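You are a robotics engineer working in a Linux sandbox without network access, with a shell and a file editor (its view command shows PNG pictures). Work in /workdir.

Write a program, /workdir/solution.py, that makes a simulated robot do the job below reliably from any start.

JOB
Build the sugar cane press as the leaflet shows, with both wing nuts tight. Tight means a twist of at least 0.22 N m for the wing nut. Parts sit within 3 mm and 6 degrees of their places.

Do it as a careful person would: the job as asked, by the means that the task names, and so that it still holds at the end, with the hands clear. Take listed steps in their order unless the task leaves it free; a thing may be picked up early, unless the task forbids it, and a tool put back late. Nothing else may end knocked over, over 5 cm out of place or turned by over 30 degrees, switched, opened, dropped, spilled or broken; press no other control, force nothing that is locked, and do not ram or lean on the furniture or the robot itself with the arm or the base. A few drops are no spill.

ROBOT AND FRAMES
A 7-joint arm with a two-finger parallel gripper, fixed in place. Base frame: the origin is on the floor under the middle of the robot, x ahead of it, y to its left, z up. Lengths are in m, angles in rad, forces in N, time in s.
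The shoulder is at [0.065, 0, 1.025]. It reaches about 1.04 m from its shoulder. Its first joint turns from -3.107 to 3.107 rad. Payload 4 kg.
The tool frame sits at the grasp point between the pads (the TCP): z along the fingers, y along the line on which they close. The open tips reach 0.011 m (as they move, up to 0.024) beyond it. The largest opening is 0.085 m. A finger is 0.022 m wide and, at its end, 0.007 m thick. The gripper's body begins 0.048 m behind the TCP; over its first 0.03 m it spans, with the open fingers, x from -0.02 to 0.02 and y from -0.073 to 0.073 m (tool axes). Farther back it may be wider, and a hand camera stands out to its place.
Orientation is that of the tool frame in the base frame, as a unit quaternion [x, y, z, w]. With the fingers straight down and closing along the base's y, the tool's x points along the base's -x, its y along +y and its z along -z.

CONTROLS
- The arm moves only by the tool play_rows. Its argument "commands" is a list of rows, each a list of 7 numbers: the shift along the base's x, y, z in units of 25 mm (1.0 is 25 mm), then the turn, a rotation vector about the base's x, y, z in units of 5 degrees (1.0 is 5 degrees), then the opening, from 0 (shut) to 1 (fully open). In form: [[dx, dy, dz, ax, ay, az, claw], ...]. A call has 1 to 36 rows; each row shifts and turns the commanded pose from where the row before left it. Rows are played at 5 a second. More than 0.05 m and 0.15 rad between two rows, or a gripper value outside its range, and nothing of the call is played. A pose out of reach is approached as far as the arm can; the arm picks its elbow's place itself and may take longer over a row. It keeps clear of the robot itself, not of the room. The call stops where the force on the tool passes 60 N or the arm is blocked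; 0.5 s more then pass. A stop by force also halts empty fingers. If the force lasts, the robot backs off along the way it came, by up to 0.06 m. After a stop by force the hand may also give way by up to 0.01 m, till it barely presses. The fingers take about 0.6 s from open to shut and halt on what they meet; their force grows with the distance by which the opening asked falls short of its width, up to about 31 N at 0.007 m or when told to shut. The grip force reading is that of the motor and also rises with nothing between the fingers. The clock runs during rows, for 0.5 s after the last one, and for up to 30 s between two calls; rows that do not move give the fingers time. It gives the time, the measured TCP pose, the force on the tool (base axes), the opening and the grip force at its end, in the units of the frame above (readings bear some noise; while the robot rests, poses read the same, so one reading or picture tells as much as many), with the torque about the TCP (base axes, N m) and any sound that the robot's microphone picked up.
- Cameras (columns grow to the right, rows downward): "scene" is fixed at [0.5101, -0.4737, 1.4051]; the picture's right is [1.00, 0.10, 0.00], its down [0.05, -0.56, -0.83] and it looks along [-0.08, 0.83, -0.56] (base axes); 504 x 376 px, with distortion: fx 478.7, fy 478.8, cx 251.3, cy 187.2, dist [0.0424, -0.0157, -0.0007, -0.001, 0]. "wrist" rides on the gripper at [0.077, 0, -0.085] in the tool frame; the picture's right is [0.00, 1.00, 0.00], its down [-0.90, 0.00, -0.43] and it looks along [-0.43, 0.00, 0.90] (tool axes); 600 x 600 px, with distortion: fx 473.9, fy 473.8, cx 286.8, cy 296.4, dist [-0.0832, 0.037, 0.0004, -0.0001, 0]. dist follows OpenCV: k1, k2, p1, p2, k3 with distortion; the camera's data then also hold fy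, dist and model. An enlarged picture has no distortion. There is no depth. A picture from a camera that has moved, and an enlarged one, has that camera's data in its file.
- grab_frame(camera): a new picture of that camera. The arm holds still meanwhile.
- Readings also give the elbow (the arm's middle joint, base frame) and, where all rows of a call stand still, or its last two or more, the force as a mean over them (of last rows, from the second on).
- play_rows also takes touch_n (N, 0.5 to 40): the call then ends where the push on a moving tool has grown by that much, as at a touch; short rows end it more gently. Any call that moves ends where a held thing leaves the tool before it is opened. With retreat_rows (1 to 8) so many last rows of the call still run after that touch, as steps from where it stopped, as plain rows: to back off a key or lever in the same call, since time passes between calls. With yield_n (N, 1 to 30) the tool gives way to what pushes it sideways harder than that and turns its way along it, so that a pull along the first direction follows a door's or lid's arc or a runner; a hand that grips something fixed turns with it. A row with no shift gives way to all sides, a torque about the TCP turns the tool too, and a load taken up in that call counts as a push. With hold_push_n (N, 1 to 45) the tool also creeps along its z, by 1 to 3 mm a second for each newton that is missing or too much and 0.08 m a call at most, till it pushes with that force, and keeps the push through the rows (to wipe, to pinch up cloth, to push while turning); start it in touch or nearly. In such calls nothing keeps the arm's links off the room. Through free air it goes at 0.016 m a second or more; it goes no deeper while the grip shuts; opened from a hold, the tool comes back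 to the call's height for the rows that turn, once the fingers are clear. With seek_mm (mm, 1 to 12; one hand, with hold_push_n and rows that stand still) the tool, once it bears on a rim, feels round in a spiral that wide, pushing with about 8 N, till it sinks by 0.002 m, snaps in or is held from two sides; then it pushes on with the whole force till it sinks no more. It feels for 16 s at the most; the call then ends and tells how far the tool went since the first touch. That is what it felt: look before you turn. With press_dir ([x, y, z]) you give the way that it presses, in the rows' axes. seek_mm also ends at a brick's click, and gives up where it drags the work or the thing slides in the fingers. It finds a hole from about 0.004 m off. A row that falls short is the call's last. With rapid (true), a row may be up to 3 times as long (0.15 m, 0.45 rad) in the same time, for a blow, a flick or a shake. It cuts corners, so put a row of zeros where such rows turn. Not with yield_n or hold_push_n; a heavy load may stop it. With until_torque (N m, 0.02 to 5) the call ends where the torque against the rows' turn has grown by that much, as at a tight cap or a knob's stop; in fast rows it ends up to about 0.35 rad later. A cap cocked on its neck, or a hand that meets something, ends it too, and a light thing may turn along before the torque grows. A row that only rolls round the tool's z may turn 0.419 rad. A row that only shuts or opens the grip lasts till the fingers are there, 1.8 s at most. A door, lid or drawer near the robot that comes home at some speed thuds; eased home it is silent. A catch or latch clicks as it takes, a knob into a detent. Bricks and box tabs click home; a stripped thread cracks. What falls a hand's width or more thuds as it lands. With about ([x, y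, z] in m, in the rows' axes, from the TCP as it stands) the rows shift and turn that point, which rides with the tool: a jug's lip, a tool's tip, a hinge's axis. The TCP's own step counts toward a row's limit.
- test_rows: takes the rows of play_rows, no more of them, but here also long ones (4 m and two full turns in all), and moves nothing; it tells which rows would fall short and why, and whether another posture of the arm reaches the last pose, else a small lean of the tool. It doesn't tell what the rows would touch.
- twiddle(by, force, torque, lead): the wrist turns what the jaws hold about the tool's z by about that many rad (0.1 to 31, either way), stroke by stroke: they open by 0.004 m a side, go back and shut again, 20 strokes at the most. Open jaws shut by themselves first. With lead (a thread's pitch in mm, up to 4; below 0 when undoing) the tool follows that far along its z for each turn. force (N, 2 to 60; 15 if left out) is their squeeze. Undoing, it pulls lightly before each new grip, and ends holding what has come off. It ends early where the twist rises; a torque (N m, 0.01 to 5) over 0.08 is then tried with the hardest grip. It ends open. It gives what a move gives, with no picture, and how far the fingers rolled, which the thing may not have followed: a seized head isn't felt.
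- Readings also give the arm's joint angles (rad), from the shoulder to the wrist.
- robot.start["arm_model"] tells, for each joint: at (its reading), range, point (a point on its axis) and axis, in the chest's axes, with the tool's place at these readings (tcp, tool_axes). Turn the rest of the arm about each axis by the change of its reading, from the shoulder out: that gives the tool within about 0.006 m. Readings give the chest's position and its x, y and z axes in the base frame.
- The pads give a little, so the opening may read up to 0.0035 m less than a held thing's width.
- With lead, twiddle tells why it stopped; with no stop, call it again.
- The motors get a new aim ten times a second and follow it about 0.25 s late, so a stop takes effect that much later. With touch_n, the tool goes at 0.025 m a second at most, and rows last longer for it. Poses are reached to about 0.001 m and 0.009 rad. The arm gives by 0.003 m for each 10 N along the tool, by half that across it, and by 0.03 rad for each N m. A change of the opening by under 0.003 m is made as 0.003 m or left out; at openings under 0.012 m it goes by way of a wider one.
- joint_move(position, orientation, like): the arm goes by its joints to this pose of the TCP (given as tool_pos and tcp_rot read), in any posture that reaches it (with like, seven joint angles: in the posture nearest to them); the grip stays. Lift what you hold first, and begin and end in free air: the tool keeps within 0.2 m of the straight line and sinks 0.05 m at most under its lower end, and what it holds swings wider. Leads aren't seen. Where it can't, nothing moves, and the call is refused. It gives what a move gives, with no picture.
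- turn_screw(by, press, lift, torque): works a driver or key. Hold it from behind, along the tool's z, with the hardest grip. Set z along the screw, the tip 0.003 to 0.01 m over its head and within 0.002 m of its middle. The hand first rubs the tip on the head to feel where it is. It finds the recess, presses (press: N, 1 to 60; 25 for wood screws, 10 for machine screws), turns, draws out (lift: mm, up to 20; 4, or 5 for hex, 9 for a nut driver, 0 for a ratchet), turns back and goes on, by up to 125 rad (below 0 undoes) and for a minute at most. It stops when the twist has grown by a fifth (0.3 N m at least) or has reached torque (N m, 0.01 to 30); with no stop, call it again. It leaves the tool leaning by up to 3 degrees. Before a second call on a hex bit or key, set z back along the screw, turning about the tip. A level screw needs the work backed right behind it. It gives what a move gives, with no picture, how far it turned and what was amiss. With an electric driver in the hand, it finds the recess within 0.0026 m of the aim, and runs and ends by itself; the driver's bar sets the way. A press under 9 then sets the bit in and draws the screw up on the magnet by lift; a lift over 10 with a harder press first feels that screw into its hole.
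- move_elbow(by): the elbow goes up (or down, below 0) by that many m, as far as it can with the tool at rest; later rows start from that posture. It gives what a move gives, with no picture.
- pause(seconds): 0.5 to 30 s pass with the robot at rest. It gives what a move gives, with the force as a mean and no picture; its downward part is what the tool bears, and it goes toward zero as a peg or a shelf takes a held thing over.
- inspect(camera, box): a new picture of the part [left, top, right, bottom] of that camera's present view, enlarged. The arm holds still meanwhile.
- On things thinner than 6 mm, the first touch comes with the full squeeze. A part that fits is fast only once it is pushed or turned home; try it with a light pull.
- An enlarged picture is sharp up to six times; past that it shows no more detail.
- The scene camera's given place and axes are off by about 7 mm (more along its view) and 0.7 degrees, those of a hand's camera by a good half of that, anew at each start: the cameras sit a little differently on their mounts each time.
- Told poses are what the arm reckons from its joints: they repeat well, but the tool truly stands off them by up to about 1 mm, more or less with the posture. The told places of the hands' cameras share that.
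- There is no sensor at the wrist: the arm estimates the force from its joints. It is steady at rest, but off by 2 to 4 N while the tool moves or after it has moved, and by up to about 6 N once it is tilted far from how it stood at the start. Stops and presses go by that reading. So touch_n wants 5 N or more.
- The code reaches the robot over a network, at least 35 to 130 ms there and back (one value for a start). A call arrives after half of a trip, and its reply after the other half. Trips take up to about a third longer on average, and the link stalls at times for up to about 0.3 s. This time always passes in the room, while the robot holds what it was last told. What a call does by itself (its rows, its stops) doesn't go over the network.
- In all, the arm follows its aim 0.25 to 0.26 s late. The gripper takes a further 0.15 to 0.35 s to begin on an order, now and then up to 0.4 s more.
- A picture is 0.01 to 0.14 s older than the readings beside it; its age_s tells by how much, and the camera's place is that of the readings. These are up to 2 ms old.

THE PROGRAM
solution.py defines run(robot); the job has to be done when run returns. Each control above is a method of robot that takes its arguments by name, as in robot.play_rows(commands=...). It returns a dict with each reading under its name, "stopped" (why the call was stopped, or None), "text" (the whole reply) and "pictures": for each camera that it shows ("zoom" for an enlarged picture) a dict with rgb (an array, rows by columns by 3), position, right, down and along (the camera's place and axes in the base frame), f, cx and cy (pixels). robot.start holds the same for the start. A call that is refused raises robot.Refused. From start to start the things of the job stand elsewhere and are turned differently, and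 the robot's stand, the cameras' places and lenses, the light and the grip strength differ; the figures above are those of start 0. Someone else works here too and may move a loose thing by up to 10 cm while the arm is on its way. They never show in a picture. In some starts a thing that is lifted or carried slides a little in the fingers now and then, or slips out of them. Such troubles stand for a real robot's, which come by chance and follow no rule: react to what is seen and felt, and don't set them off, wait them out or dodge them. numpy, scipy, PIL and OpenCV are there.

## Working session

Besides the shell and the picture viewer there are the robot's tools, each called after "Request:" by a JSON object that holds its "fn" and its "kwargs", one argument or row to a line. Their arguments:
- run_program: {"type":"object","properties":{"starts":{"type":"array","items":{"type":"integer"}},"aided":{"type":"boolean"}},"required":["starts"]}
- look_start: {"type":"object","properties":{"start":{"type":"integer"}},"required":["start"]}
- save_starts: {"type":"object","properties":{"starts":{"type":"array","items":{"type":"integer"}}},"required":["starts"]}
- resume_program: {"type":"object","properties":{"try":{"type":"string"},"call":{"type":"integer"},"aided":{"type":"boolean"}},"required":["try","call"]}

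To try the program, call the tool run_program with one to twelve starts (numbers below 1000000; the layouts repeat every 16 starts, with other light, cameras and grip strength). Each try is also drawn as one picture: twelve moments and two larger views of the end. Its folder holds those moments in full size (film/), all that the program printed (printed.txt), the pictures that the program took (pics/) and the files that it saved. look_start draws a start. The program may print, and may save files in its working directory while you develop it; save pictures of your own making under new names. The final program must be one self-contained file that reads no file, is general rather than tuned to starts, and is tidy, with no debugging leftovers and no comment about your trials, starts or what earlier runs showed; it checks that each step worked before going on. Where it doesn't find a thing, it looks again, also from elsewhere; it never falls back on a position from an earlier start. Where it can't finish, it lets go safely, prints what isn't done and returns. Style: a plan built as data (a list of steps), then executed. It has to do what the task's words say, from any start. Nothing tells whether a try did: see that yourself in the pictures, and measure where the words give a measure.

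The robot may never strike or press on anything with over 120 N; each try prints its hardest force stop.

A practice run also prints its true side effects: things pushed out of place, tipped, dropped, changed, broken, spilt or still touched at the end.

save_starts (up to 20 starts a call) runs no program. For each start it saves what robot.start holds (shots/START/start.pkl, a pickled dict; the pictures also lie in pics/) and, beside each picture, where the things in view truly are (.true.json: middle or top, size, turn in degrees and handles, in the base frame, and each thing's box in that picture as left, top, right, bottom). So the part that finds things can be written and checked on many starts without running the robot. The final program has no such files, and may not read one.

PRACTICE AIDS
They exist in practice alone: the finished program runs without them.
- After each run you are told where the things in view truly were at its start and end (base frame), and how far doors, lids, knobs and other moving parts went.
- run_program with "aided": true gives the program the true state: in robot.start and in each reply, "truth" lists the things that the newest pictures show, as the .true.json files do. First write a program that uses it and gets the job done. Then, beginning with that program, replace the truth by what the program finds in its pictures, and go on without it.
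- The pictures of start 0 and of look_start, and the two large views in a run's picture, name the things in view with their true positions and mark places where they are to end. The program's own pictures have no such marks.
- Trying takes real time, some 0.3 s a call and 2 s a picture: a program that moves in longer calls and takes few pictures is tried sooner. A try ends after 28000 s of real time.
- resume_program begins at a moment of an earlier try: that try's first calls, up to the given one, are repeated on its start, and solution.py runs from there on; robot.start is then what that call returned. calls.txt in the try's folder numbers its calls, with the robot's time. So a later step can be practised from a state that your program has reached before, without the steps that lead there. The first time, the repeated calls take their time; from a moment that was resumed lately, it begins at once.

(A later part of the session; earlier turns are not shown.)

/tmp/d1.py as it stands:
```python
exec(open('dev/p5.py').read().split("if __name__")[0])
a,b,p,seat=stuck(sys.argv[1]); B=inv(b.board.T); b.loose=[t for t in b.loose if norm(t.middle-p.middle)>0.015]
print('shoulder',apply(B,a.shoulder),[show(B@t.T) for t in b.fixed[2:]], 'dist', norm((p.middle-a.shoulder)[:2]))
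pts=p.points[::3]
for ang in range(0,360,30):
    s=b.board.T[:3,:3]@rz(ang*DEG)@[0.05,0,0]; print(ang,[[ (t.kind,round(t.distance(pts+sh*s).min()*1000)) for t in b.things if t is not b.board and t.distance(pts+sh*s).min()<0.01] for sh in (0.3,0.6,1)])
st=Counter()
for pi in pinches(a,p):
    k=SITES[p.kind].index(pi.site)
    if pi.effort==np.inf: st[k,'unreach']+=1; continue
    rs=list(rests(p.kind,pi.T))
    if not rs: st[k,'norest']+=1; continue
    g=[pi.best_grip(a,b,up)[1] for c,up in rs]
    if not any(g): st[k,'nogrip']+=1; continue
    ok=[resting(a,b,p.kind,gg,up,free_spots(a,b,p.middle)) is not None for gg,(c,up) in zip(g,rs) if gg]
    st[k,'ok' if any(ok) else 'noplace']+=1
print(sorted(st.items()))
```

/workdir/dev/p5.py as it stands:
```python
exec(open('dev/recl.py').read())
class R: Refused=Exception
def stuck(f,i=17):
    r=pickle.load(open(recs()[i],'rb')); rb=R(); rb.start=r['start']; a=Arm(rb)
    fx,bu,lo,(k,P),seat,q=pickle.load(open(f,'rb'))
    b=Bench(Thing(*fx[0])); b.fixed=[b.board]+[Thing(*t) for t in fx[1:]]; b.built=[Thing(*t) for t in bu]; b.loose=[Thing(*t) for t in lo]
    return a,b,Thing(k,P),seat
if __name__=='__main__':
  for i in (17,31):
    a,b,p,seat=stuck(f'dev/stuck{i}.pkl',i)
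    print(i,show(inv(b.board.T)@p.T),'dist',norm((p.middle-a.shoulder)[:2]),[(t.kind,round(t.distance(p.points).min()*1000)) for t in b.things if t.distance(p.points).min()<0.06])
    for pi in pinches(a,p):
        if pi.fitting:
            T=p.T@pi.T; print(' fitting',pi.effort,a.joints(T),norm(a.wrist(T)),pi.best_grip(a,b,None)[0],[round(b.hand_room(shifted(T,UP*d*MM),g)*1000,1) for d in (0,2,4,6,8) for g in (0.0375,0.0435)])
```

```bash
cd /workdir; cat src/80_builder.py src/40_arm.py
```

```text
# ---------------------------------------------------------------- building
class Step(NamedTuple):
    """One thing to do; lengths in mm and turns in degrees, in the base's frame."""
    name: str
    action: str
    kind: str = ""
    at: tuple = (0, 0)
    height: float = 0.0
    entry: float = 0.0  # how far above its seat the part first meets the press
    turn: float = 0.0
    guide: str = ""     # the kind of the part that it goes onto, if it is aimed at that


SPINDLES = (("back", KING, 0), ("left", LEFT, 11.25), ("right", RIGHT, 11.25))
POSTS = tuple(zip(("left", "right"), STUDS))
PLAN = [
    Step("find the press", "find_press"),
    Step("find the parts", "find_parts"),
    *(Step(f"fit the lower {side} bush", "slide", "bush", at, 17, 11.6) for side, at, _ in SPINDLES),
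    *(Step(f"fit the {side} roller", "slide", "roller", at, 18.6, 18, turn) for side, at, turn in SPINDLES),
    Step("fit the top plate", "slide", "plate", (0, 0), 99.5, 47.6),
    *(Step(f"fit the upper {side} bush", "slide", "bush", at, 99.9, 46.7, guide="roller") for side, at, _ in SPINDLES),
    *(Step(f"put on the {side} wing nut", "slide", "nut", at, 118.2, 7.5) for side, at in POSTS),
    *(Step(f"tighten the {side} wing nut", "tighten", "nut", at, 111.5) for side, at in POSTS),
    *(Step(f"fit the {side} gear", "key", "gear", at, 119.5, 27.1, turn, "roller") for side, at, turn in SPINDLES),
    Step("fit the turning bar", "key", "bar", KING, 131.5, 15, guide="gear"),
]
ATTEMPTS = 8
HOME = 4.5 * MM
SLIDES = {"roller": 5.5 * MM}  # how far a part may have slid down in the fingers without being seen to
PITCH = 1.25 * MM
WINGS, HUB = SITES["nut"][:2]
ROUND_WINGS = 47 * MM
# A nut counts as tight once its twist has grown by one of these (N m) and it is seen to have turned this far past binding.
FIRM_TWISTS, FIRM_TURN = (0.6, 0.7), 15 * DEG
ANY_TURN = {"nut": range(0, 180, 15), "roller": (0, 30, 60), "bar": range(0, 360, 90)}


def alike(seat, T, folds):
    """Of the seat's alike turns, the one nearest to pose T."""
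    turn = yaw_of(inv(seat) @ T)
    return seat @ pose(R=rz(turn - wrap(turn, 2 * np.pi / folds) if folds else turn))


class Builder(Handler):
    """Works through a plan, fitting parts to the press."""

    def __init__(self, arm, plan):
        super().__init__(arm, Scout(arm))
        self.todo = list(plan)

    def find_press(self, step):
        self.scout.get_bearings()

    def find_parts(self, step):
        self.scout.survey([later.kind for later in self.todo if later.action in ("slide", "key")])

    def seat(self, step):
        return self.scout.base.T @ pose(np.array([*step.at, step.height]) * MM, rz(step.turn * DEG))

    def built(self, kind, at):
        place = apply(self.scout.base.T, np.array([*at, 0]) * MM)
        return min((t for t in self.bench.built if t.kind == kind), key=lambda t: norm((t.middle - place)[:2]))

    def sight_base(self):
        """Sees where the press stands, past the held part; looks again from higher up if it has been moved."""
        arm, scout = self.arm, self.scout
        if not scout.track_base(arm.look(scout.base.middle, 0.1), [self.load] if self.held else []):
            self.move(*column(arm, arm.T, arm.T[2, 3] + 0.15))
            scout.refind_base(arm.look(), [self.load] if self.held else [])
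            raise Trouble("the press is not where it was seen")

    def sight_built(self, thing, height, radius):
        view = self.arm.look(apply(thing.T, UP * height), radius)
        return fit(thing, [view], (2, 1, 0.5), [self.load] + self.bench.around(thing), RESTING)

    def hover(self, step, rise):
        """Holds the part that far over its seat and looks at both; returns the seat."""
        S = seating(self.arm, self.bench, step.kind, shifted(self.seat(step), UP * 1.5 * MM), self.grip)
        if S is None:
            raise Trouble(f"the {step.kind} sits badly in the fingers")
        T = shifted(S @ self.grip.T, UP * rise)
        self.travel(self.arm.within_reach(shifted(T, T[:3, 1] * 0.025 * (step.kind == "bar"))))
        self.sight_load()
        self.sight_base()
        return alike(self.seat(step), S, self.held.shape.folds)

    def aim(self, step):
        """Brings the part over its seat; returns the pose to lower it to."""
        low = step.entry * MM + 0.055
        high = max(t.points[:, 2].max() for t in self.bench.built) + 0.03 - self.seat(step)[2, 3]
        if high > low + 0.02:
            self.hover(step, high)
        S = self.hover(step, low)
        if step.guide:
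            guide = self.built(step.guide, step.at)
            self.sight_built(guide, guide.shape.high[2] - 0.012, 0.03)
            S[:2, 3] = guide.T[:2, 3]
            if step.action == "key":
                S = turned(S, rz(wrap(yaw_of(guide.T) - yaw_of(S), np.pi / 2)), S[:3, 3])
        return S

    def height_over(self, S):
        return self.load.T[2, 3] - S[2, 3]

    def lower(self, S, rise):
        """Lowers the part gently to that far above pose S, or till it bears on something."""
        self.move(self.tool_at(S, rise), step=0.002, touch_n=9)

    def feel_in(self, S, depth):
        """Lowers the part to that far above pose S, feeling round wherever it bears on a rim; tells whether it got there."""
        home = depth + HOME + SLIDES.get(self.held.kind, 0)
        for _ in range(4):
            self.lower(S, depth or -3 * MM)
            height = self.height_over(S)
            if height < home:
                return True
            self.arm.seek()
            self.check_hold()
            if self.height_over(S) > height - 1.5 * MM:
                return False
            S[:2, 3] = self.load.T[:2, 3]
            if self.height_over(S) < home:
                return True
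        return False

    def enter(self, step, depth):
        """Gets the part in, to that far above its seat, aiming anew if need be; returns the seat as felt."""
        for twist in (0, 4, -4) if step.action == "key" else (0, 0):
            S = self.aim(step) @ pose(R=rz(twist * DEG))
            self.move(self.tool_at(S, step.entry * MM + 0.010), step=0.025)
            if self.feel_in(S, depth):
                return S
            self.lift_clear()
        raise Trouble(f"the {step.kind} does not go in")

    def mesh(self, step, S, engaged):
        """Turns a gear or the bar on its square to where it belongs, and lowers it."""
        self.move(self.tool_at(S, engaged), step=0.004)
        S = turned(S, rz(wrap(yaw_of(self.seat(step)) - yaw_of(S), np.pi / 2)), S[:3, 3])
        for twist in np.array([0, 2, -2, 4, -4, 7, -7, 10, -10]) * DEG if step.kind == "gear" else (0, 0):
            tried = turned(S, rz(twist), S[:3, 3])
            self.move(self.tool_at(tried, engaged), step=0.004, turn=0.05)
            self.lower(tried, -3 * MM)
            if self.height_over(S) < HOME:
                return
        raise Trouble(f"the {step.kind} does not go down")

    def seen_in_place(self, step, turn):
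        """The step's part, turned by about that much, if a look shows it in its place; else None."""
        seat = self.seat(step)
        parts = [Thing(step.kind, pose(seat[:3, 3], rz(turn + more * DEG))) for more in ANY_TURN.get(step.kind, (0,))]
        view, others = self.picture(parts[0]), [t for t in self.bench.around(parts[0]) if t in self.bench.built]
        part = max((fit(t, [view], (3, 1.5, 0.8), others, SEATED) for t in parts), key=lambda t: t.score)
        askew = abs(yaw_of(inv(alike(seat, part.T, 2)) @ part.T)) * (step.kind == "bar")
        in_place = norm((part.T - seat)[:3, 3]) < 4 * MM and askew < 4.5 * DEG
        return part if in_place and part.score > 0.37 and filling(view, part, others)[0] > 0.25 else None

    def let_go(self, step):
        """Lets go of the part and counts it as built if it is seen in its place."""
        turn = yaw_of(self.load.T)
        self.release()
        part = self.seen_in_place(step, turn)
        if part is None:
            raise Trouble(f"the {step.kind} is not seen in its place")
        self.bench.built.append(part)

    def slide(self, step):
        self.fetch(step.kind, self.seat(step))
        self.enter(step, 0)
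        self.let_go(step)

    def key(self, step):
        self.fetch(step.kind, self.seat(step))
        engaged = (step.entry - 11) * MM
        self.mesh(step, self.enter(step, engaged), engaged)
        self.let_go(step)

    def sight_nut(self, nut):
        """Sees how high a nut stands on its stud, and which way its wings point."""
        view, others = self.picture(nut), self.bench.around(nut)
        options = [Thing("nut", nut.T @ pose(UP * rise * MM, rz(turn * DEG))) for rise in (0, 3) for turn in ANY_TURN["nut"]]
        seen = max((fit(t, [view], (2, 1), others, ON_STUD) for t in options), key=lambda t: t.score)
        if seen.score < 1.5 * REAL:
            raise Trouble("the nut is not seen on its stud")
        nut.T = pose(seen.T[:3, 3], rz(yaw_of(seen.T)))

    def astride(self, nut, site):
        """The tool's pose at that site of a nut that leaves the last joint the most room for turning it."""
        middle, across = apply(nut.T, np.array(site.middle) * MM), yaw_of(nut.T) + np.arctan2(site.span[1], site.span[0])
        at = middle + UP * (fingertip(norm(site.span) * MM) - site.depth * MM)
        poses = [self.arm.leaning(tool_pose(at, across + side * np.pi / 2), middle, 0.0) for side in (1, -1)]
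        return min(poses, key=lambda T: abs(self.arm.joints(T)[6] - 0.8))

    def pinch_nut(self, nut, site, opening):
        """Rolls the open fingers back round a nut and shuts them on that site of it."""
        arm, T = self.arm, self.astride(nut, site)
        back = arm.joints(arm.T)[6] - arm.joints(T)[6]
        arm.roll(back + wrap(yaw_of(inv(arm.T) @ T) - back), 0.4)
        self.move(T, step=0.005)
        arm.grip(opening)
        if abs(arm.gap - norm(site.span) * MM) > 3 * MM:
            raise Trouble("the nut is not between the fingers")

    def spin(self, nut):
        """Turns a nut by the tips of its wings, half a turn at most; tells whether it bound."""
        arm = self.arm
        self.pinch_nut(nut, WINGS, WINGS.span[0] * MM - 8 * MM)
        before, gap, turn = arm.T, arm.gap, np.clip(arm.q[6] + 2.0, 1.0, np.pi)
        bound = bool(arm.roll(turn, 0.3, until_torque=0.4)) or arm.gap < gap - 0.8 * MM
        turn = wrap(yaw_of(inv(before) @ arm.T) - turn / 2) + turn / 2
        arm.grip(ROUND_WINGS)
        nut.T = nut.T @ pose(-UP * PITCH * turn / (2 * np.pi), rz(-turn))
        return bound

    def firm_up(self, nut):
        """Pinches a nut's hub, so that the fingers' edges drive its wings; tells whether the twist rose till it was tight."""
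        arm, start = self.arm, yaw_of(nut.T)
        for twist in FIRM_TWISTS:
            self.pinch_nut(nut, HUB, 0)
            arm.roll(0.3, 0.1)
            resisted = arm.roll(1.0, 0.04, until_torque=twist)
            arm.grip(ROUND_WINGS)
            self.sight_nut(nut)
            if not resisted or wrap(start - yaw_of(nut.T), np.pi) > FIRM_TURN:
                break
        return bool(resisted)

    def tighten(self, step):
        """Spins a nut down till it binds and is seen on its seat, and firms it up."""
        arm, nut, seat_height = self.arm, self.built("nut", step.at), self.seat(step)[2, 3]
        arm.asked_gap = ROUND_WINGS
        self.travel(arm.within_reach(shifted(self.astride(nut, WINGS), UP * 0.035)))
        self.sight_base()
        self.sight_nut(nut)
        self.move(self.astride(nut, WINGS), step=0.003, touch_n=8)
        for _ in range(30):
            bound = self.spin(nut)
            nut.T[2, 3] = max(nut.T[2, 3], seat_height)
            if bound:
                self.sight_nut(nut)
                if nut.T[2, 3] < seat_height + 1.5 * MM and self.firm_up(nut):
                    return self.draw_off()
        raise Trouble("the nut does not come tight")

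    def free_hand(self):
        """Puts down what the hand holds, opens it and draws it off."""
        if self.held:
            self.set_aside()
        else:
            self.arm.grip(max(self.arm.gap + 8 * MM, self.width + 2 * PLAYS[-1]))
            self.draw_off()

    def stand_back(self):
        """Ends with the hand empty and well above the press."""
        arm = self.arm
        if self.held or arm.asked_gap == 0:
            self.free_hand()
        if self.bench:
            arm.follow(*column(arm, arm.T, max(arm.T[2, 3] + 0.01, self.bench.top + 0.32)))

    def recover(self, step):
        """Frees the hand and looks at everything anew; tells whether the step's part has come to its place after all."""
        if not step.kind:
            self.stand_back()
            return False
        arm, scout, place = self.arm, self.scout, self.arm.T[:3, 3] * [1, 1, 0] + UP * self.bench.top
        self.free_hand()
        arm.asked_gap = OPEN
        if step.action == "tighten":
            return False
        part = Thing(step.kind, self.seat(step))
        scout.close_in(part)
        scout.watch_base(arm.look())
        part = self.seen_in_place(step, yaw_of((self.built(step.guide, step.at) if step.guide else part).T))
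        if part is not None:
            self.bench.built.append(part)
            self.bench.loose = [t for t in self.bench.loose if t.kind != part.kind or norm(t.middle - part.middle) > 0.015]
            return True
        scout.look_down_at(place)
        self.find_parts(step)
        return False

    def carry_out(self, step):
        """Does one step, trying again after each mishap; tells whether it is done."""
        for attempt in range(ATTEMPTS):
            try:
                if not (attempt and self.recover(step)):
                    getattr(self, step.action)(step)
                return True
            except Exception as mishap:
                print(f"To {step.name}: {mishap}.")
        return False

    def work(self):
        """Does the steps in their order, as far as it gets, and stands back."""
        while self.todo and self.carry_out(self.todo[0]):
            self.todo.pop(0)
        for _ in range(3):
            try:
                return self.stand_back()
            except Exception as mishap:
                print(f"To stand back: {mishap}.")


def run(robot):
    builder = Builder(Arm(robot), PLAN)
    builder.work()
    print("Not done: " + "; ".join(step.name for step in builder.todo) + "." if builder.todo else "The press is built.")
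# ---------------------------------------------------------------- the arm
UPPER_ARM, FOREARM, WRIST = 0.4208, 0.3143, 0.3095
NEAREST, FARTHEST, MOST_BEND, MOST_SWING = 0.26, 0.722, 2.02, 1.95
OPEN = 0.085
# To keep off the mast on the stand's left: turns of the first joint, and the least lean of the upper arm at each.
MAST = (0.85, 1.15, 1.45, 1.7), (-0.3, 0.42, 0.55, 0.72)


class Trouble(Exception):
    """A step did not work out."""


class Arm:
    """Moves the tool, takes pictures and keeps the latest readings."""

    def __init__(self, robot):
        self.robot, self.state, self.asked_gap = robot, robot.start, OPEN
        points = np.array(robot.start["arm_model"]["point"]) + robot.start["chest position"]
        self.shoulder = np.r_[points[0, :2], points[1, 2]]
        self.lens = robot.start["pictures"]["wrist"]
        self.camera, self.offset = Camera(), pose()
        self.mount = inv(self.reading) @ View(self.lens, self.camera).told
        self.told_mounts = [self.mount]

    @property
    def reading(self):
        return pose(self.state["tool_pos"], Rotation.from_quat(self.state["tcp_rot"]).as_matrix())

    @property
    def T(self):
        """The tool's pose, made to agree with the camera's place in the latest picture."""
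        return self.reading @ self.offset

    @property
    def gap(self):
        return self.state["finger_gap"]

    @property
    def q(self):
        return np.array(self.state["joint angles"])

    def is_at(self, T):
        return norm((self.T - T)[:3, 3]) < 0.01 and norm(rotvec(T @ inv(self.T))) < 0.1

    def wrist(self, T):
        return T[:3, 3] - WRIST * T[:3, 2] - self.shoulder

    def joints(self, T):
        """The joint angles for this pose with the elbow up."""
        w = self.wrist(T)
        q1 = np.arctan2(w[1], w[0])
        q4 = np.arccos(np.clip((w @ w - UPPER_ARM ** 2 - FOREARM ** 2) / (2 * UPPER_ARM * FOREARM), -1, 1))
        q2 = np.arctan2(norm(w[:2]), w[2]) - np.arctan2(FOREARM * np.sin(q4), UPPER_ARM + FOREARM * np.cos(q4))
        M = (rz(q1) @ ry(q2 + q4)).T @ T[:3, :3]
        q5, q6, q7 = -np.arctan2(M[1, 2], M[0, 2]), tilt_of(M), wrap(np.pi - np.arctan2(M[2, 1], -M[2, 0]))
        return np.array([q1, q2, 0, q4, q5, q6, q7])

    def reaches(self, T):
        q = self.joints(T)
        return (NEAREST <= norm(self.wrist(T)) <= FARTHEST and q[1] > np.interp(q[0], *MAST) - 0.01
                and abs(q[4]) < 1.9 and 0.24 < q[5] < 1.95 and abs(q[6]) < 2.9)

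    def within_reach(self, T):
        """The pose, drawn toward the robot or away from it as far as need be."""
        w = self.wrist(T)
        low, high = np.sqrt(np.maximum(np.array([NEAREST + MM, FARTHEST - MM]) ** 2 - w[2] ** 2, 0.04))
        elbow = ry(np.interp(np.arctan2(w[1], w[0]), *MAST)) @ UP * UPPER_ARM
        low = max(low, elbow[0] + np.sqrt(max(FOREARM ** 2 - (w[2] - elbow[2]) ** 2, 0)))
        T = shifted(T, np.r_[unit(w[:2]) * np.clip(norm(w[:2]), low, high) - w[:2], 0])
        while self.joints(T)[5] > MOST_BEND and norm(self.wrist(T)[:2]) > low + 4 * MM:
            T = shifted(T, -4 * MM * np.r_[unit(w[:2]), 0])
        return T

    def leaning(self, T, point, rise):
        """The pose, leant outward about the point if that is needed to reach it and that much above it."""
        for _ in range(2):
            w = self.wrist(T) + UP * rise
            lean = np.clip((norm(w) - FARTHEST + MM) / WRIST, 0, 3 * DEG)
            T = turned(T, rot(unit(np.cross(w, UP)) * lean), point)
        return T

    def ask(self, control, **arguments):
        try:
            return getattr(self.robot, control)(**arguments)
        except self.robot.Refused as refusal:
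            raise Trouble(f"the robot refused to {control} ({refusal})") from refusal

    def call(self, control, **arguments):
        self.state = self.ask(control, **arguments)
        return self.state["stopped"]

    def rows(self, poses, step, turn):
        rows, last = [], self.T
        for T in poses:
            shift, spin = T[:3, 3] - last[:3, 3], rotvec(T @ inv(last))
            n = int(np.ceil(max(norm(shift) / step, norm(spin) / turn, 1e-6)))
            rows += [[*(shift / n / 0.025), *(spin / n / (5 * DEG)), self.asked_gap / OPEN]] * n
            last = T
        return np.array(rows).tolist()

    def follow(self, *poses, step=0.04, turn=0.14, **options):
        """Goes through the poses in straight lines; tells why it was stopped, if it was.

        A careful move that ends pressing on something eases off again.
        """
        rows, ahead = self.rows(poses, step, turn), unit((poses[-1] - self.T)[:3, 3])
        for i in range(0, len(rows), 36):
            if self.call("play_rows", commands=rows[i:i + 36], **options):
                return self.state["stopped"]
        short = (poses[-1] - self.T)[:3, 3] @ ahead
        if "touch_n" in options and short > 1.2 * MM:
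            self.call("play_rows", commands=self.rows([shifted(self.T, -ahead * (short - 0.4 * MM))], step, turn))
        return None

    def jump(self, T):
        """Goes by the joints, which also brings the elbow back up; tells whether it could."""
        try:
            return not self.call("joint_move", position=T[:3, 3].tolist(), like=self.joints(T).tolist(),
                                 orientation=Rotation.from_matrix(T[:3, :3]).as_quat().tolist())
        except Trouble:
            return False

    def roll(self, angle, step, **options):
        """Turns the tool about its own axis; tells why it was stopped, if it was."""
        n = int(np.ceil(abs(angle) / step + 1e-9))
        row = [0, 0, 0, *(self.T[:3, 2] * angle / n / (5 * DEG)).tolist(), self.asked_gap / OPEN]
        return self.call("play_rows", commands=[row] * n, **options)

    def seek(self):
        """Feels round for a hole under the held part, and pushes it in."""
        self.call("play_rows", commands=[[0, 0, 0, 0, 0, 0, self.asked_gap / OPEN]] * 3,
                  hold_push_n=11, seek_mm=4, press_dir=[0, 0, -1])

    def grip(self, gap):
        self.asked_gap = float(np.clip(gap, 0, OPEN))
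        self.call("play_rows", commands=[[0, 0, 0, 0, 0, 0, self.asked_gap / OPEN]])

    def look(self, point=None, radius=0.0):
        """A picture from the hand camera, once the arm has stopped swaying: the whole view, or enlarged round a point."""
        lens, size = self.lens, np.array(self.lens["rgb"].shape[1::-1])
        half, middle = size.min() / 2, size / 2
        if point is not None:
            p = apply(inv(self.T @ self.mount @ self.camera.error), point)
            flat = p[:2] / max(p[2], 0.02)
            r2 = min(flat @ flat, 1.0)
            half = np.clip(lens["f"] * radius / max(p[2], 0.02), size.min() / 12, half)
            middle = lens["f"] * flat * (1 + lens["dist"][0] * r2 + lens["dist"][1] * r2 * r2) + [lens["cx"], lens["cy"]]
            middle = np.clip(middle, half, size - half)
        for waited in (False, True):
            reply = self.ask("inspect", camera="wrist", box=[*(middle - half).tolist(), *(middle + half).tolist()])
            view = View(reply["pictures"]["zoom"], self.camera)
            if waited or norm((view.told - self.reading @ self.mount)[:3, 3]) < 2 * MM:
                break
            self.call("pause", seconds=0.8)
        self.told_mounts.append(inv(self.reading) @ view.told)
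        self.offset = self.told_mounts[-1] @ inv(self.mount)
        view.hand = Thing("hand", self.T, hand_shape(round(self.gap / MM)))
        return view
```

```bash
cd /workdir; cat src/20_shapes.py; cat dev/log.py; cat dev/d1.py; ls runs | tail -30; ls
```

```text
# ---------------------------------------------------------------- the kit and the hand (mm)
KING, LEFT, RIGHT = (0, 15.55), (-31.11, -15.55), (31.11, -15.55)
AXLES, STUDS = (KING, LEFT, RIGHT), ((-92, 0), (92, 0))


def gear_outline():
    angles = (np.arange(16)[:, None] * 22.5 + [-7.7, -2.45, 2.45, 7.7]).ravel() * DEG
    return np.tile([19, 24.35, 24.35, 19], 16)[:, None] * np.c_[np.cos(angles), np.sin(angles)]


def plate_outline():
    half = [(106, 15), (52, 15), (52, 34), (-52, 34), (-52, 15), (-106, 15)]
    return half + [(-x, -y) for x, y in half]


def peg(x, y, *profile):
    return Lathe([(0, profile[0][1]), *profile, (0, profile[-1][1])], pose([x, y, 0]))


WING = [(7.1, 2.3), (12, 4), (19, 14), (17.9, 21.6), (12, 21.6), (6.6, 11.9)]
BORES = [circle(10.8, *at) for at in AXLES]
SHAPES = {
    "base": Shape([box(-125, 125, -62, 62, 0, 7.9), Slab(rect(223.4, 111.8), 7.9, 32.4, [rect(131.8, 100)]),
                   Slab(rect(131.8, 100), 7.9, 28.6, BORES), box(-11, 11, -82, -56, 24, 31)]
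                  + [peg(*at, (9.5, 32.4), (9.5, 99.2), (3.9, 99.5), (3.9, 124.5), (3, 125.7)) for at in STUDS], 3),
    "bush": Shape([Lathe([(7.3, 0), (9.2, 0), (10.4, 1.2), (10.4, 11.6), (15, 11.6), (15, 19.6), (8.85, 19.6),
                          (7.3, 18.1)])], 1.5, 0),
    "roller": Shape([peg(0, 0, (5.5, 0), (7, 1.5), (7, 18.2), (20.5, 18.2), (20.5, 77.9), (7, 77.9), (7, 98.8)),
                     Slab(rect(9.4, 9.4), 99.8, 127.7)], 2, 4),
    "plate": Shape([Slab(plate_outline(), 0, 12, BORES + [circle(4.63, *at, 20) for at in STUDS])], 3),
    "nut": Shape([Lathe([(4.3, 0), (8.45, 0), (8.45, 11.9), (4.3, 11.9)])]
                 + [Slab(WING, -1.65, 1.65, frame=pose(R=rz(a) @ rx(np.pi / 2))) for a in (0, np.pi)], 1.2, 2),
    "gear": Shape([Slab(gear_outline(), 0, 12, [rect(10.23, 10.23)])], 1.5, 4),
    "bar": Shape([box(-124, 124, -8.8, 8.8, 20, 30), peg(0, 0, (13, 0), (13, 20))]
                 + [peg(x, 0, (10.9, 30), (10.9, 65), (6, 70)) for x in (-113, 113)], 3, 2),
    "board": Shape([box(-430, 430, -170, 170, -12, 0)], 8, 2),
    "leaflet": Shape([Slab(rect(420, 304, 0, 152), -3, 0, frame=pose(R=rx(61 * DEG))), box(-210, 210, 8, 175, 0, 2)], 8),
    "holders": Shape([Slab(rect(32.4, 192, -200, -20), 0, 20, [circle(7.4, -200, y, 20) for y in (-100, -20, 60)]),
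                      box(-86, -74, -131, -99, 0, 20), box(74, 86, -131, -99, 0, 20), box(-74, 74, -99, -91, 0, 8),
                      box(190, 350, 101, 129, 0, 8)], 4),
}


def open_fingers():
    """The pads of the wide open hand and their backs, in the tool frame."""
    half = np.r_[[[11, -26.4]], circle(4.6, 6.4, 6.4, 12)[:4]]
    return Shape([Slab(np.r_[half, half[::-1] * [-1, 1]], *sorted(side * np.array(layer)), frame=pose(R=rx(np.pi / 2)))
                  for side in (1, -1) for layer in ((42.7, 44.2), (44.2, 49.3))], 1)


def fingertip(gap):
    """How far the tips reach beyond the TCP at this opening."""
    return np.interp(gap, [0.013, 0.030, 0.047, 0.068, 0.085], [0.0243, 0.0237, 0.022, 0.0173, 0.011])


def hand_boxes(gap):
    """The hand in the tool frame, as boxes: four for the fingers, two for their links, then the knuckles and the rest."""
    g, tip = gap / 2 / MM, fingertip(gap) / MM
    right = [(-11, 11, g, g + 7.5, tip - 38, tip), (-8, 8, g + 7.5, g + 14, tip - 40, tip - 7),
             (-14, 14, g, g + 31, tip - 60, tip - 39)]
    pairs = [b for x0, x1, y0, y1, z0, z1 in right for b in ((x0, x1, y0, y1, z0, z1), (x0, x1, -y1, -y0, z0, z1))]
    return pairs + [(-20, 20, -73, 73, -106, tip - 59), (-56, -32, -16, 16, -124, -87), (66, 100, -20, 20, -140, -87),
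                    (30, 79, -45, 45, -172, -140), (-42, 42, -42, 42, -350, -106)]


@lru_cache(None)
def hand_shape(gap_mm):
    """What the fingers and the palm hide from the hand camera."""
    fingers = [box(*(np.array(b) + [-1, 1, -0.3, 0.3, -1, 1])) for b in hand_boxes(gap_mm * MM)[:6]]
    return Shape(fingers + [box(-20, 20, -40, 40, -106, -48)], 50)


@lru_cache(None)
def hand_points(gap_mm, coarse=1):
    """Points on the hand's skin, and the room that each one needs."""
    points, room = [], []
    for n, limits in enumerate(hand_boxes(gap_mm * MM)):
        step = coarse * (4.5 if n < 4 else 9 if n < 6 else 16)
        axes = [np.linspace(a, b, int((b - a) / step) + 2) for a, b in np.reshape(limits, (3, 2))]
        grid = np.stack(np.meshgrid(*axes, indexing="ij"), -1)
        if n == 6:
            grid[..., 1] *= np.interp(limits[5] - grid[..., 2], [0, 30], [31 + gap_mm / 2, 66 + gap_mm / 12]) / 73
        skin = np.ones(grid.shape[:3], bool)
        skin[1:-1, 1:-1, 1:-1] = False
        points.append(grid[skin] * MM)
        room.append(np.full(skin.sum(), 0 if n < 4 else 3 * MM if n < 6 else 7 * MM))
    return np.concatenate(points), np.concatenate(room)


import pickle as _pk, time as _tm, traceback as _tb
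np.set_printoptions(precision=1,suppress=True,linewidth=200)
_S=dict(n=0,calls=0,pics=0,arm=None,t0=_tm.time(),views=[])
def show(T): return f"{T[:3,3]*1000} yaw {yaw_of(T)/DEG:.1f} lean {rotvec(swing(UP,T[:3,2]))[:2]/DEG}"
import builtins as _bi
def _log(*a):
    with open('log.txt','a') as f: _bi.print(*a,file=f)
def print(*a): _log(*a); _bi.print(*a)
def _say(*a):
    _log(f"[{_S['arm'].state['time_s']:.0f}s c{_S['calls']}]",*a)
def _draw(view,things,others=()):
    im=view.rgb.copy()
    for th in things:
        p,t=view.edges_of(th,[o for o in list(things)+list(others) if o is not th])
        for u in view.project(apply(th.T,p)): cv2.circle(im,tuple(np.round(u*16).astype(int)),14,(0,255,255) if th.kind in('base','plate','bar') else (255,0,255),-1,cv2.LINE_AA,4)
    return im
def _snap(view,things,tag,others=()):
    cv2.imwrite(f"v{_S['calls']:04d}_{tag}.jpg",_draw(view,things,others)[...,::-1],[cv2.IMWRITE_JPEG_QUALITY,80])
def _wrap(owner,name):
    def deco(f):
        old=owner[name] if isinstance(owner,dict) else getattr(owner,name)
        new=lambda *a,**k:f(old,*a,**k)
        if isinstance(owner,dict): owner[name]=new
        else: setattr(owner,name,new)
    return deco
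@_wrap(Arm,'__init__')
def _(old,s,robot): old(s,robot); _S['arm']=s
@_wrap(Arm,'ask')
def _(old,s,control,**k):
    _S['calls']+=1; return old(s,control,**k)
@_wrap(Handler,'check_hold')
def _(old,s):
    try: old(s)
    except Trouble: _say(f'   LOST gap {s.arm.gap*1000:.1f} for {s.width*1000:.1f}'); raise
@_wrap(Scout,'go')
def _(old,s,*a):
    r=old(s,*a); r or _say('   NOT ARRIVED',(s.arm.T-a[0])[:3,3]*1000,s.arm.q); return r
@_wrap(Scout,'refind_base')
def _(old,s,view,*a):
    T=s.base.T; old(s,view,*a); _say('   REFIND base',show(inv(T)@s.base.T)); _snap(view,[s.base],'refind')
@_wrap(Trouble,'__init__')
def _(old,s,*a): old(s,*a); _say('   trouble:',*a)
for _n in('find_press','find_parts','slide','key','tighten','stand_back'):
    @_wrap(Builder,_n)
    def _(old,s,*a):
        try: return old(s,*a)
        except Trouble: raise
        except Exception: print('BUG',_tb.format_exc()[-1500:]); raise
@_wrap(Arm,'call')
def _(old,s,control,**k):
    r=old(s,control,**k); st=s.state
    snd=[l[:160] for l in st['text'].splitlines() if any(w in l.lower() for w in('sound','heard','leant','out of reach','thud'))]
    if (r and not 'touch_n' in k) or snd or control not in('play_rows','joint_move'): _say('   call',control,'stop:',(r or '')[:90],'F',np.array(st['ft_force']),'gap',round(st['finger_gap']*1000,1),f'q3 {s.q[2]:.2f}',snd or '')
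    return r
@_wrap(Arm,'look')
def _(old,s,*a):
    _S['pics']+=1; v=_S['view']=old(s,*a); _S['prev']=_S.get('last'); _S['last']=v
    _S['views'].append((_S['calls'],v.f,v.centre,v.told,s.T,s.gap)); return v
def _rel(s,T): return show(inv(s.bench.board.T)@T)
@_wrap(Scout,'get_bearings')
def _(old,s):
    old(s); c=s.arm.camera; _say('bearings base',show(s.base.T),'cam',c.error[:3,3]*1000,rotvec(c.error)/DEG*10,'front',round(s.bench.front,3),'leaflet',[_rel(s,t.T) for t in s.bench.fixed[2:]])
@_wrap(Scout,'scan')
def _(old,s,*a):
    before=list(s.bench.loose); v=old(s,*a); f=lambda t:f"{t.kind}{np.round(apply(inv(s.bench.board.T),t.middle)*1000).astype(int).tolist()}t{tilt_of(t.T)/DEG:.0f}m{t.merit:.2f}"
    ch=['-'+f(t) for t in before if t not in s.bench.loose]+['+'+f(t) for t in s.bench.loose if t not in before]
    if ch: _say('  scan',' '.join(ch)); _snap(v,s.bench.loose,'scan',s.bench.built)
    return v
@_wrap(Scout,'survey')
def _(old,s,*a): old(s,*a); _say('survey',dict(Counter(t.kind for t in s.bench.loose)))
@_wrap(Scout,'study')
def _(old,s,part):
    m=part.middle; p=old(s,part); _say(f'  study {p.kind} score {p.score:.2f} moved {norm(p.middle-m)*1000:.1f} tilt {tilt_of(p.T)/DEG:.0f}',_rel(s,p.T)); _snap(_S['last'],[p],'study',s.bench.around(p)); return p
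@_wrap(globals(),'plan_taking')
def _(old,arm,bench,part,seat):
    t=_tm.time(); r=old(arm,bench,part,seat)
    if r: g,up=r; _say(f"  plan w{g.width*1000:.1f} play {g.play*1000:.1f} lean {180-tilt_of(part.T@g.T)/DEG:.0f} up {up if up is None else round(between(up,UP)/DEG)} {_tm.time()-t:.1f}s")
    else: _pk.dump(([(t.kind,t.T) for t in bench.fixed],[(t.kind,t.T) for t in bench.built],[(t.kind,t.T) for t in bench.loose if t is not part],(part.kind,part.T),seat,arm.q),open(f"stuck{_S['calls']}.pkl",'wb'))
    return r
@_wrap(globals(),'fit')
def _(old,thing,views,reaches,others=(),sure=FREE,slips=()):
    T0,m=thing.T,thing.middle; r=old(thing,views,reaches,others,sure,slips); who=sys._getframe(2).f_code.co_name
    if who=='sight_load': _S['opts'].append(thing)
    if who in('reach_round','track_base','sight_built') or who=='watch_base' and thing.score<0.42:
        _say(f"   {who} {thing.kind} {thing.score:.2f} shift {(thing.middle-m)*1000} turn {rotvec(thing.T@inv(T0))/DEG}"); _snap(views[-1],[thing],who,others)
    return r
import sys
@_wrap(Handler,'sight_load')
def _(old,s):
    T0,m=s.held.T,s.held.middle; _S['opts']=[]
    try: return old(s)
    finally:
        if s.held: lk=[likeness(_S['last'],t) for t in _S['opts']]; _say(f"   load {lk[0]:.2f}/{max(lk[1:]):.2f} gap {s.arm.gap*1000:.1f} shift {(s.held.middle-m)*1000} turn {rotvec(s.held.T@inv(T0))/DEG}"); _snap(_S['last'],[s.load],'load')
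@_wrap(Handler,'move')
def _(old,s,*poses,**k):
    r=old(s,*poses,**k)
    if 'touch_n' in k: _say(f"   guarded{k['touch_n']} {'TOUCH' if r else 'free'} left {(s.arm.T[:3,3]-poses[-1][:3,3])*1000} F {np.array(s.arm.state['ft_force'])}")
    elif norm(s.arm.T[:3,3]-poses[-1][:3,3])>0.002 and not r: _say('   SHORT',(s.arm.T[:3,3]-poses[-1][:3,3])*1000,s.arm.q)
    return r
@_wrap(Handler,'put_down')
def _(old,s,*up):
    p=old(s,*up); _say('  put',_rel(s,p.T)); return p
def _save(s,name):
    pack=lambda ts:[(t.kind,t.T,getattr(t,'merit',1),t.score) for t in ts]; a=s.arm; b=s.bench
    _pk.dump(dict(arm={k:v for k,v in a.__dict__.items() if k not in('robot','state','camera')},err=a.camera.error,cast=a.camera.cast,fixed=pack(b.fixed),built=pack(b.built),loose=pack(b.loose),front=b.front,awkward=b.awkward,held=s.held and pack([s.held]),width=s.width,calls=_S['calls'],step=_S.get('step')),open(name+'.pkl','wb'))
def _load(robot,f):
    st=_pk.load(open(f,'rb')); a=Arm.__new__(Arm); a.offset=pose(); a.told_mounts=[]; a.__dict__.update(st['arm']); a.robot=robot; a.state=robot.start; a.camera=Camera(); a.camera.error=st['err']; a.camera.cast=st['cast']; _S['arm']=a; _S['calls']=st['calls']; _S['step']=st['step']+2*('awkward' not in st)
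    def un(ps):
        out=[]
        for k,T,m,sc in ps: t=Thing(k,T); t.merit,t.score=m,sc; out.append(t)
        return out
    s=Builder(a,PLAN[_S['step']:]); sc=s.scout; fx=un(st['fixed']); b=sc.bench=Bench(fx[0]); b.fixed,b.built,b.loose,b.front=fx,un(st['built']),un(st['loose']),st['front']
    b.awkward=st.get('awkward',[]); s.held=st['held'] and un(st['held'])[0]; s.width=st['width']; return s
@_wrap(Builder,'carry_out')
def _(old,s,step):
    _say('==',step.name); _S['step']=PLAN.index(step); s.bench and _save(s,f"ck{_S['calls']}"); return old(s,step)
@_wrap(Builder,'recover')
def _(old,s,*a):
    _say('!! recover'); s.bench and _save(s,f"rc{_S['calls']}")
    try: return old(s,*a)
    except Trouble: raise
    except Exception: print('BUG',_tb.format_exc()[-1500:]); raise
@_wrap(globals(),'filling')
def _(old,view,thing,others,*a):
    r=old(view,thing,others,*a)
    if sys._getframe(2).f_code.co_name=='seen_in_place': _say(f"   placed {thing.kind} {thing.score:.2f} fill {r[0]:.2f} shown {r[1]:.2f}"); _snap(view,[thing],'placed',others)
    return r
@_wrap(Builder,'seen_in_place')
def _(old,s,step,turn):
    r=old(s,step,turn); _say('   in place:',r and show(inv(s.seat(step))@r.T)); r or _snap(_S['last'],[],'notplaced'); return r
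@_wrap(Builder,'sight_nut')
def _(old,s,nut):
    T=nut.T
    try: old(s,nut)
    finally: _say('   nut',show(inv(T)@nut.T),f"height {(nut.T[2,3]-s.scout.base.T[2,3])*1000-111.5:.1f} YAW {wrap(yaw_of(inv(s.scout.base.T)@nut.T),np.pi)/DEG:.0f}"); _snap(_S['last'],[nut],'nut')
@_wrap(Arm,'roll')
def _(old,s,angle,step,**k):
    g=s.gap; r=old(s,angle,step,**k); st=s.state
    if step<0.39: _say(f"   roll {angle:.2f} gap {g*1000:.1f}>{s.gap*1000:.1f} F {np.array(st['ft_force'])} M {np.round(st['ft_torque'],2).tolist()} q7 {s.q[6]:.2f} q3 {s.q[2]:.2f} gf {st['grip_force']}")
    return r
@_wrap(Arm,'seek')
def _(old,s):
    p=s.T[:3,3]; old(s); _say('   SEEK',(s.T[:3,3]-p)*1000)
def _resume(path,recover=False,steps=99):
    def run(robot):
        try:
            b=_load(robot,path); b.todo=b.todo[:steps]
            if recover and b.recover(b.todo[0]): b.todo.pop(0)
            b.work(); print('LEFT',[s.name for s in b.todo])
        except Exception: print(_tb.format_exc()[-1500:])
    return run
@_wrap(globals(),'run')
def _(old,robot):
    try: old(robot)
    except Exception: print(_tb.format_exc()[-1500:])
    finally:
        _pk.dump(_S['views'],open('views.pkl','wb')); _say('END pics',_S['pics'],f"real {_tm.time()-_S['t0']:.0f}s")
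@_wrap(globals(),'plan_dragging')
def _(old,arm,bench,part):
    r=old(arm,bench,part); _say('  DRAG plan',r and (round(r[0].width*1000),r[1]@bench.board.T[:3,:3]*1000)); return r
@_wrap(Handler,'make_room')
def _(old,s,part):
    r=old(s,part); _say('  MAKE ROOM',r); return r
import re,glob
rows=[]
for f in sorted(glob.glob('runs/07[0178]_*/log.txt')):
    L=open(f).read().splitlines()
    for i,l in enumerate(L):
        if 'LOST' in l:
            j=max(k for k in range(i) if ' plan ' in L[k]); s=max(k for k in range(j) if ' study ' in L[k])
            m=re.search(r'study (\w+) .*tilt (\d+) \[\s*(\S+)\s+(\S+)\s+(\S+)\s*\]',L[s]); kind=m[1]
            seq=[]
            for x in L[j+1:i]:
                w=x.split(']',1)[1].split()
                if w and w[0] in('load','track_base','sight_built'): seq.append(w[0][0])
                elif w and w[0].startswith('guarded'): seq.append(w[0][-1])
                elif w and w[0]=='call':
                    r=re.search(r'row (\d+): the held',x); seq.append(f'<row{r[1]}>' if r else '')
            nxt=''
            for x in L[i:i+25]:
                r=re.search(r'\+'+kind+r'(\[.*?\])t(\d+)',x)
                if r: nxt=r[1]+' t'+r[2]; break
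            print(f.split('/')[1][-7:],f'{kind:6s} from',m[3],m[4],m[5],'t'+m[2],''.join(seq),'->',nxt)
077_start94
077_start95
077_start96
077_start97
077_start98
077_start99
078_start101
078_start102
078_start103
078_start104
078_start105
078_start106
078_start107
078_start108
078_start109
078_start110
078_start111
078_start94
079_start112
079_start113
079_start114
079_start115
079_start116
079_start117
079_start118
079_start119
079_start120
079_start121
079_start122
079_start123
dev
pics
runs
shots
solution.py
src
src_v0
src_v1
src_v10
src_v2
src_v3
src_v4
src_v5
src_v6
src_v7
src_v8
src_v9
start0
```

View /workdir/start0/pics/000_scene.png

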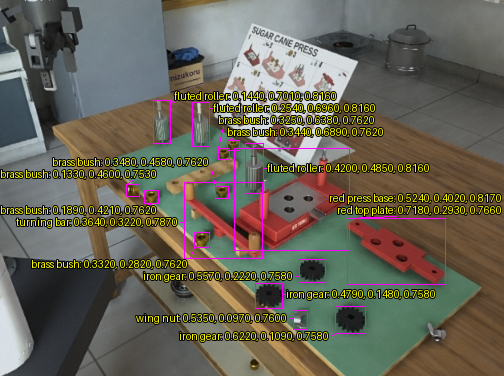

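```bash
cd /workdir; python3 dev/d1.py; ls runs/079_start118 runs/079_start122; cat runs/079_start118/printed.txt | head -30; cat runs/079_start122/printed.txt | head
```

```text
start54 bush   from -273.2 -153.4 0.1 t0 8<row2> -> [-274, -153, 10] t1
start54 bush   from -278.9 105.7 0. t0 8l<row6> -> [-276, 104, 10] t1
start54 roller from -421.2 121.9 0. t0 8<row2> -> [-424, 124, 63] t9
start54 bush   from -386.1 41.3 0.1 t1 8l<row5> -> [-369, 32, 13] t68
start54 nut    from 22.6 150.5 8.4 t90 8<row3> -> [14, 145, 11] t96
start54 nut    from 387.7 -102.9 0.1 t1 8l<row10> -> [206, -124, 8] t122
start54 gear   from 220.6 -176.7 -2.1 t24 8l<row10> -> [166, 11, 6] t0
start55 roller from -255.7 -87.6 0. t0 8l<row7> -> [-168, -98, 21] t91
start58 bush   from -289.6 -70.5 0. t0 8l<row9> -> [-238, -98, 10] t180
start58 nut    from 292.5 14.4 8.4 t90 8<row3> -> [265, 5, 8] t122
start58 nut    from 239.8 -98.9 8.4 t90 86ll -> [294, -81, 11] t0
start58 gear   from 186.9 -89.1 0. t0 8l<row8> -> 
start66 gear   from 274.2 -153.3 0. t0 8<row3> -> [274, -153, 10] t10
start67 bush   from -335.8 -49.2 0.1 t1 8<row3> -> [-336, -50, 10] t1
start67 bush   from -412.4 30. 0.1 t0 8<row2> -> [-413, 31, 10] t1
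start67 bar    from -1.3 -115.6 0.9 t0 8<row3> -> [-2, -115, 36] t0
start71 bush   from -404.4 52.9 0.2 t1 8l<row11> -> [-255, 25, 10] t180
start72 bush   from -475.2 -106.5 7.8 t179 8<row2> -> [-476, -106, -1] t176
start72 nut    from 202. -145.6 8.4 t89 8l<row7> -> [152, -157, 8] t119
start72 nut    from 398.2 15.1 0.1 t0 8l<row10> -> [226, -45, 11] t1
start72 gear   from 278. -135.9 0.1 t0 8l<row4> -> [282, -138, 11] t11
start75 bar    from 0.4 -116. 1.5 t0 8<row3> -> [3, -114, 37] t0
start77 bush   from -149.7 -163.2 0.1 t1 8 -> [-158, -102, 10] t1
start78 bush   from -480.4 -23.3 7.8 t179 8 -> [-478, -25, -1] t177
start81 bush   from -270.7 59.9 0.2 t1 8l<row5> -> [-260, 46, 10] t1
start82 nut    from 178.2 -61.2 8.6 t91 8l<row7> -> [181, -81, 8] t123
start82 gear   from 187.3 -105.9 0.1 t0 8l<row7> -> [190, -105, 10] t11
start88 bush   from -474.7 -107.6 7.8 t179 8l<row12> -> [-418, -94, 13] t67
start89 bush   from -354.3 59.4 0.1 t1 8<row3> -> [-356, 59, 10] t1
start89 bush   from -355.8 58. 0.1 t0 8<row2> -> [-356, 59, 10] t1
start89 nut    from 392.1 -133.7 0. t0 8l<row12> -> [155, 16, 8] t90
start85 roller from -343.7 -123.1 0. t0 8<row2> -> 
start85 roller from -270. -52.8 0. t0 8 -> [-272, -51, 64] t9
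start87 bush   from -277.2 140.7 0.1 t1 8 -> [-320, 65, 10] t1
start87 bush   from -318.6 65.3 0.3 t2 8l<row5> -> [-323, 49, 13] t67
start87 bar    from -0.7 -115.6 1.2 t0 8<row3> -> [-1, -114, 36] t0
start90 gear   from 199.1 -12.3 0. t0 8l<row12> -> [183, 295, -6] t1
start90 gear   from 188.1 -87.9 0.1 t0 8<row2> -> [188, -87, 10] t11
start91 gear   from 439. -13.5 -3.2 t21 8l<row4> -> [-43, -86, 11] t13
start93 gear   from 253.8 -95.6 0.1 t0 8<row3> -> [255, -96, 10] t10
start94 bush   from -103.4 143.9 3.1 t0 8 -> [-102, 142, 10] t1
start94 bush   from -276.1 107.9 3.8 t1 8 -> [-274, 108, 11] t7
start94 bush   from -277.8 -155.5 0.3 t2 8 -> [-345, 63, 10] t1
start94 bush   from -351.5 64.2 0.1 t1 8 -> [-351, 62, 10] t1
start94 bush   from -334.6 -112.7 0.1 t1 8 -> [-333, -113, 10] t1
start94 bush   from -102.6 144.3 0.1 t1 8 -> [-102, 142, 10] t1
start94 bush   from -278.5 -146.7 0.2 t1 8 -> [-344, 63, 10] t1
start94 bush   from -333.2 -110.5 0.2 t1 8 -> 
start96 roller from -424.2 -2.2 0. t0 8l<row4> -> [-412, -19, 64] t0
start96 roller from -410.7 -18. 0. t0 8 -> [-411, -19, 64] t0
start96 nut    from 393.3 -132.9 0.2 t1 8l<row1> -> [410, -153, 8] t123
start96 nut    from 279.6 -14.7 8.4 t89 8l<row3> -> [290, -17, 8] t90
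start96 nut    from 280.1 -13.3 8.4 t89 8l<row5> -> [347, -40, 8] t90
tart101 roller from -344.7 -124.2 0. t0 8<row3> -> [-345, -122, 64] t9
tart101 nut    from 366.8 -101.3 8.4 t90 8l<row3> -> [370, -102, 8] t123
tart101 gear   from 172.4 -70.1 0.1 t0 8l<row5> -> [205, -117, 9] t6
tart102 bush   from -278.7 165.1 0.1 t0 8 -> [-274, 107, 10] t0
tart104 bush   from -405.1 -51.8 0.1 t1 8l<row10> -> [-310, -16, 10] t1
tart104 gear   from 374.7 -74.4 0.1 t0 8l<row6> -> [190, 12, 10] t11
tart105 plate  from 269.8 114.8 7.2 t0 8l<row8> -> [260, 110, 14] t0
tart106 bush   from -332.7 77.1 0.1 t1 8l<row5> -> [-282, -42, 10] t1
tart106 bush   from -425.1 -45.4 0.2 t1 8l<row11> -> [-240, -28, 10] t1
tart106 bush   from -437.8 112.3 -2.5 t68 8<row2> -> [-444, 130, 1] t67
tart106 gear   from 162.8 -172.5 -1.1 t27 8l<row10> -> [188, -162, 7] t5
tart106 gear   from 436.2 13.2 -2.4 t23 8l<row4> -> [440, 13, 3] t22
start94 bush   from -280.9 -159.4 0.1 t1 8l<row12> -> [-128, -64, 10] t180
start94 nut    from 379.8 40.4 8.7 t91 8l<row10> -> [347, -115, 8] t90
start94 gear   from 216.8 23.6 0. t0 8<row3> -> [217, 25, 11] t11
runs/079_start118:
calls.txt
film
film.png
pics
printed.txt
solution.py

runs/079_start122:
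calls.txt
film
film.png
pics
printed.txt
solution.py
To fit the lower left bush: the bush is not in the fingers.
To put on the left wing nut: the nut is not in the fingers.
To put on the right wing nut: the nut is not in the fingers.
To fit the right gear: the gear is not in the fingers.
To fit the right gear: the gear is not in the fingers.
To fit the right gear: no gear is in sight.
To fit the right gear: no gear is in sight.
To fit the right gear: no gear is in sight.
To fit the right gear: no gear is in sight.
To fit the right gear: no gear is in sight.
To fit the right gear: no gear is in sight.
Not done: fit the right gear; fit the turning bar.
To fit the lower back bush: the bush is not where it was seen.
To fit the upper right bush: the bush is not in the fingers.
To put on the right wing nut: the nut is not in the fingers.
To put on the right wing nut: no nut is in sight.
To put on the right wing nut: no nut is in sight.
To put on the right wing nut: no nut is in sight.
To put on the right wing nut: no nut is in sight.
To put on the right wing nut: no nut is in sight.
To put on the right wing nut: no nut is in sight.
To put on the right wing nut: no nut is in sight.
```

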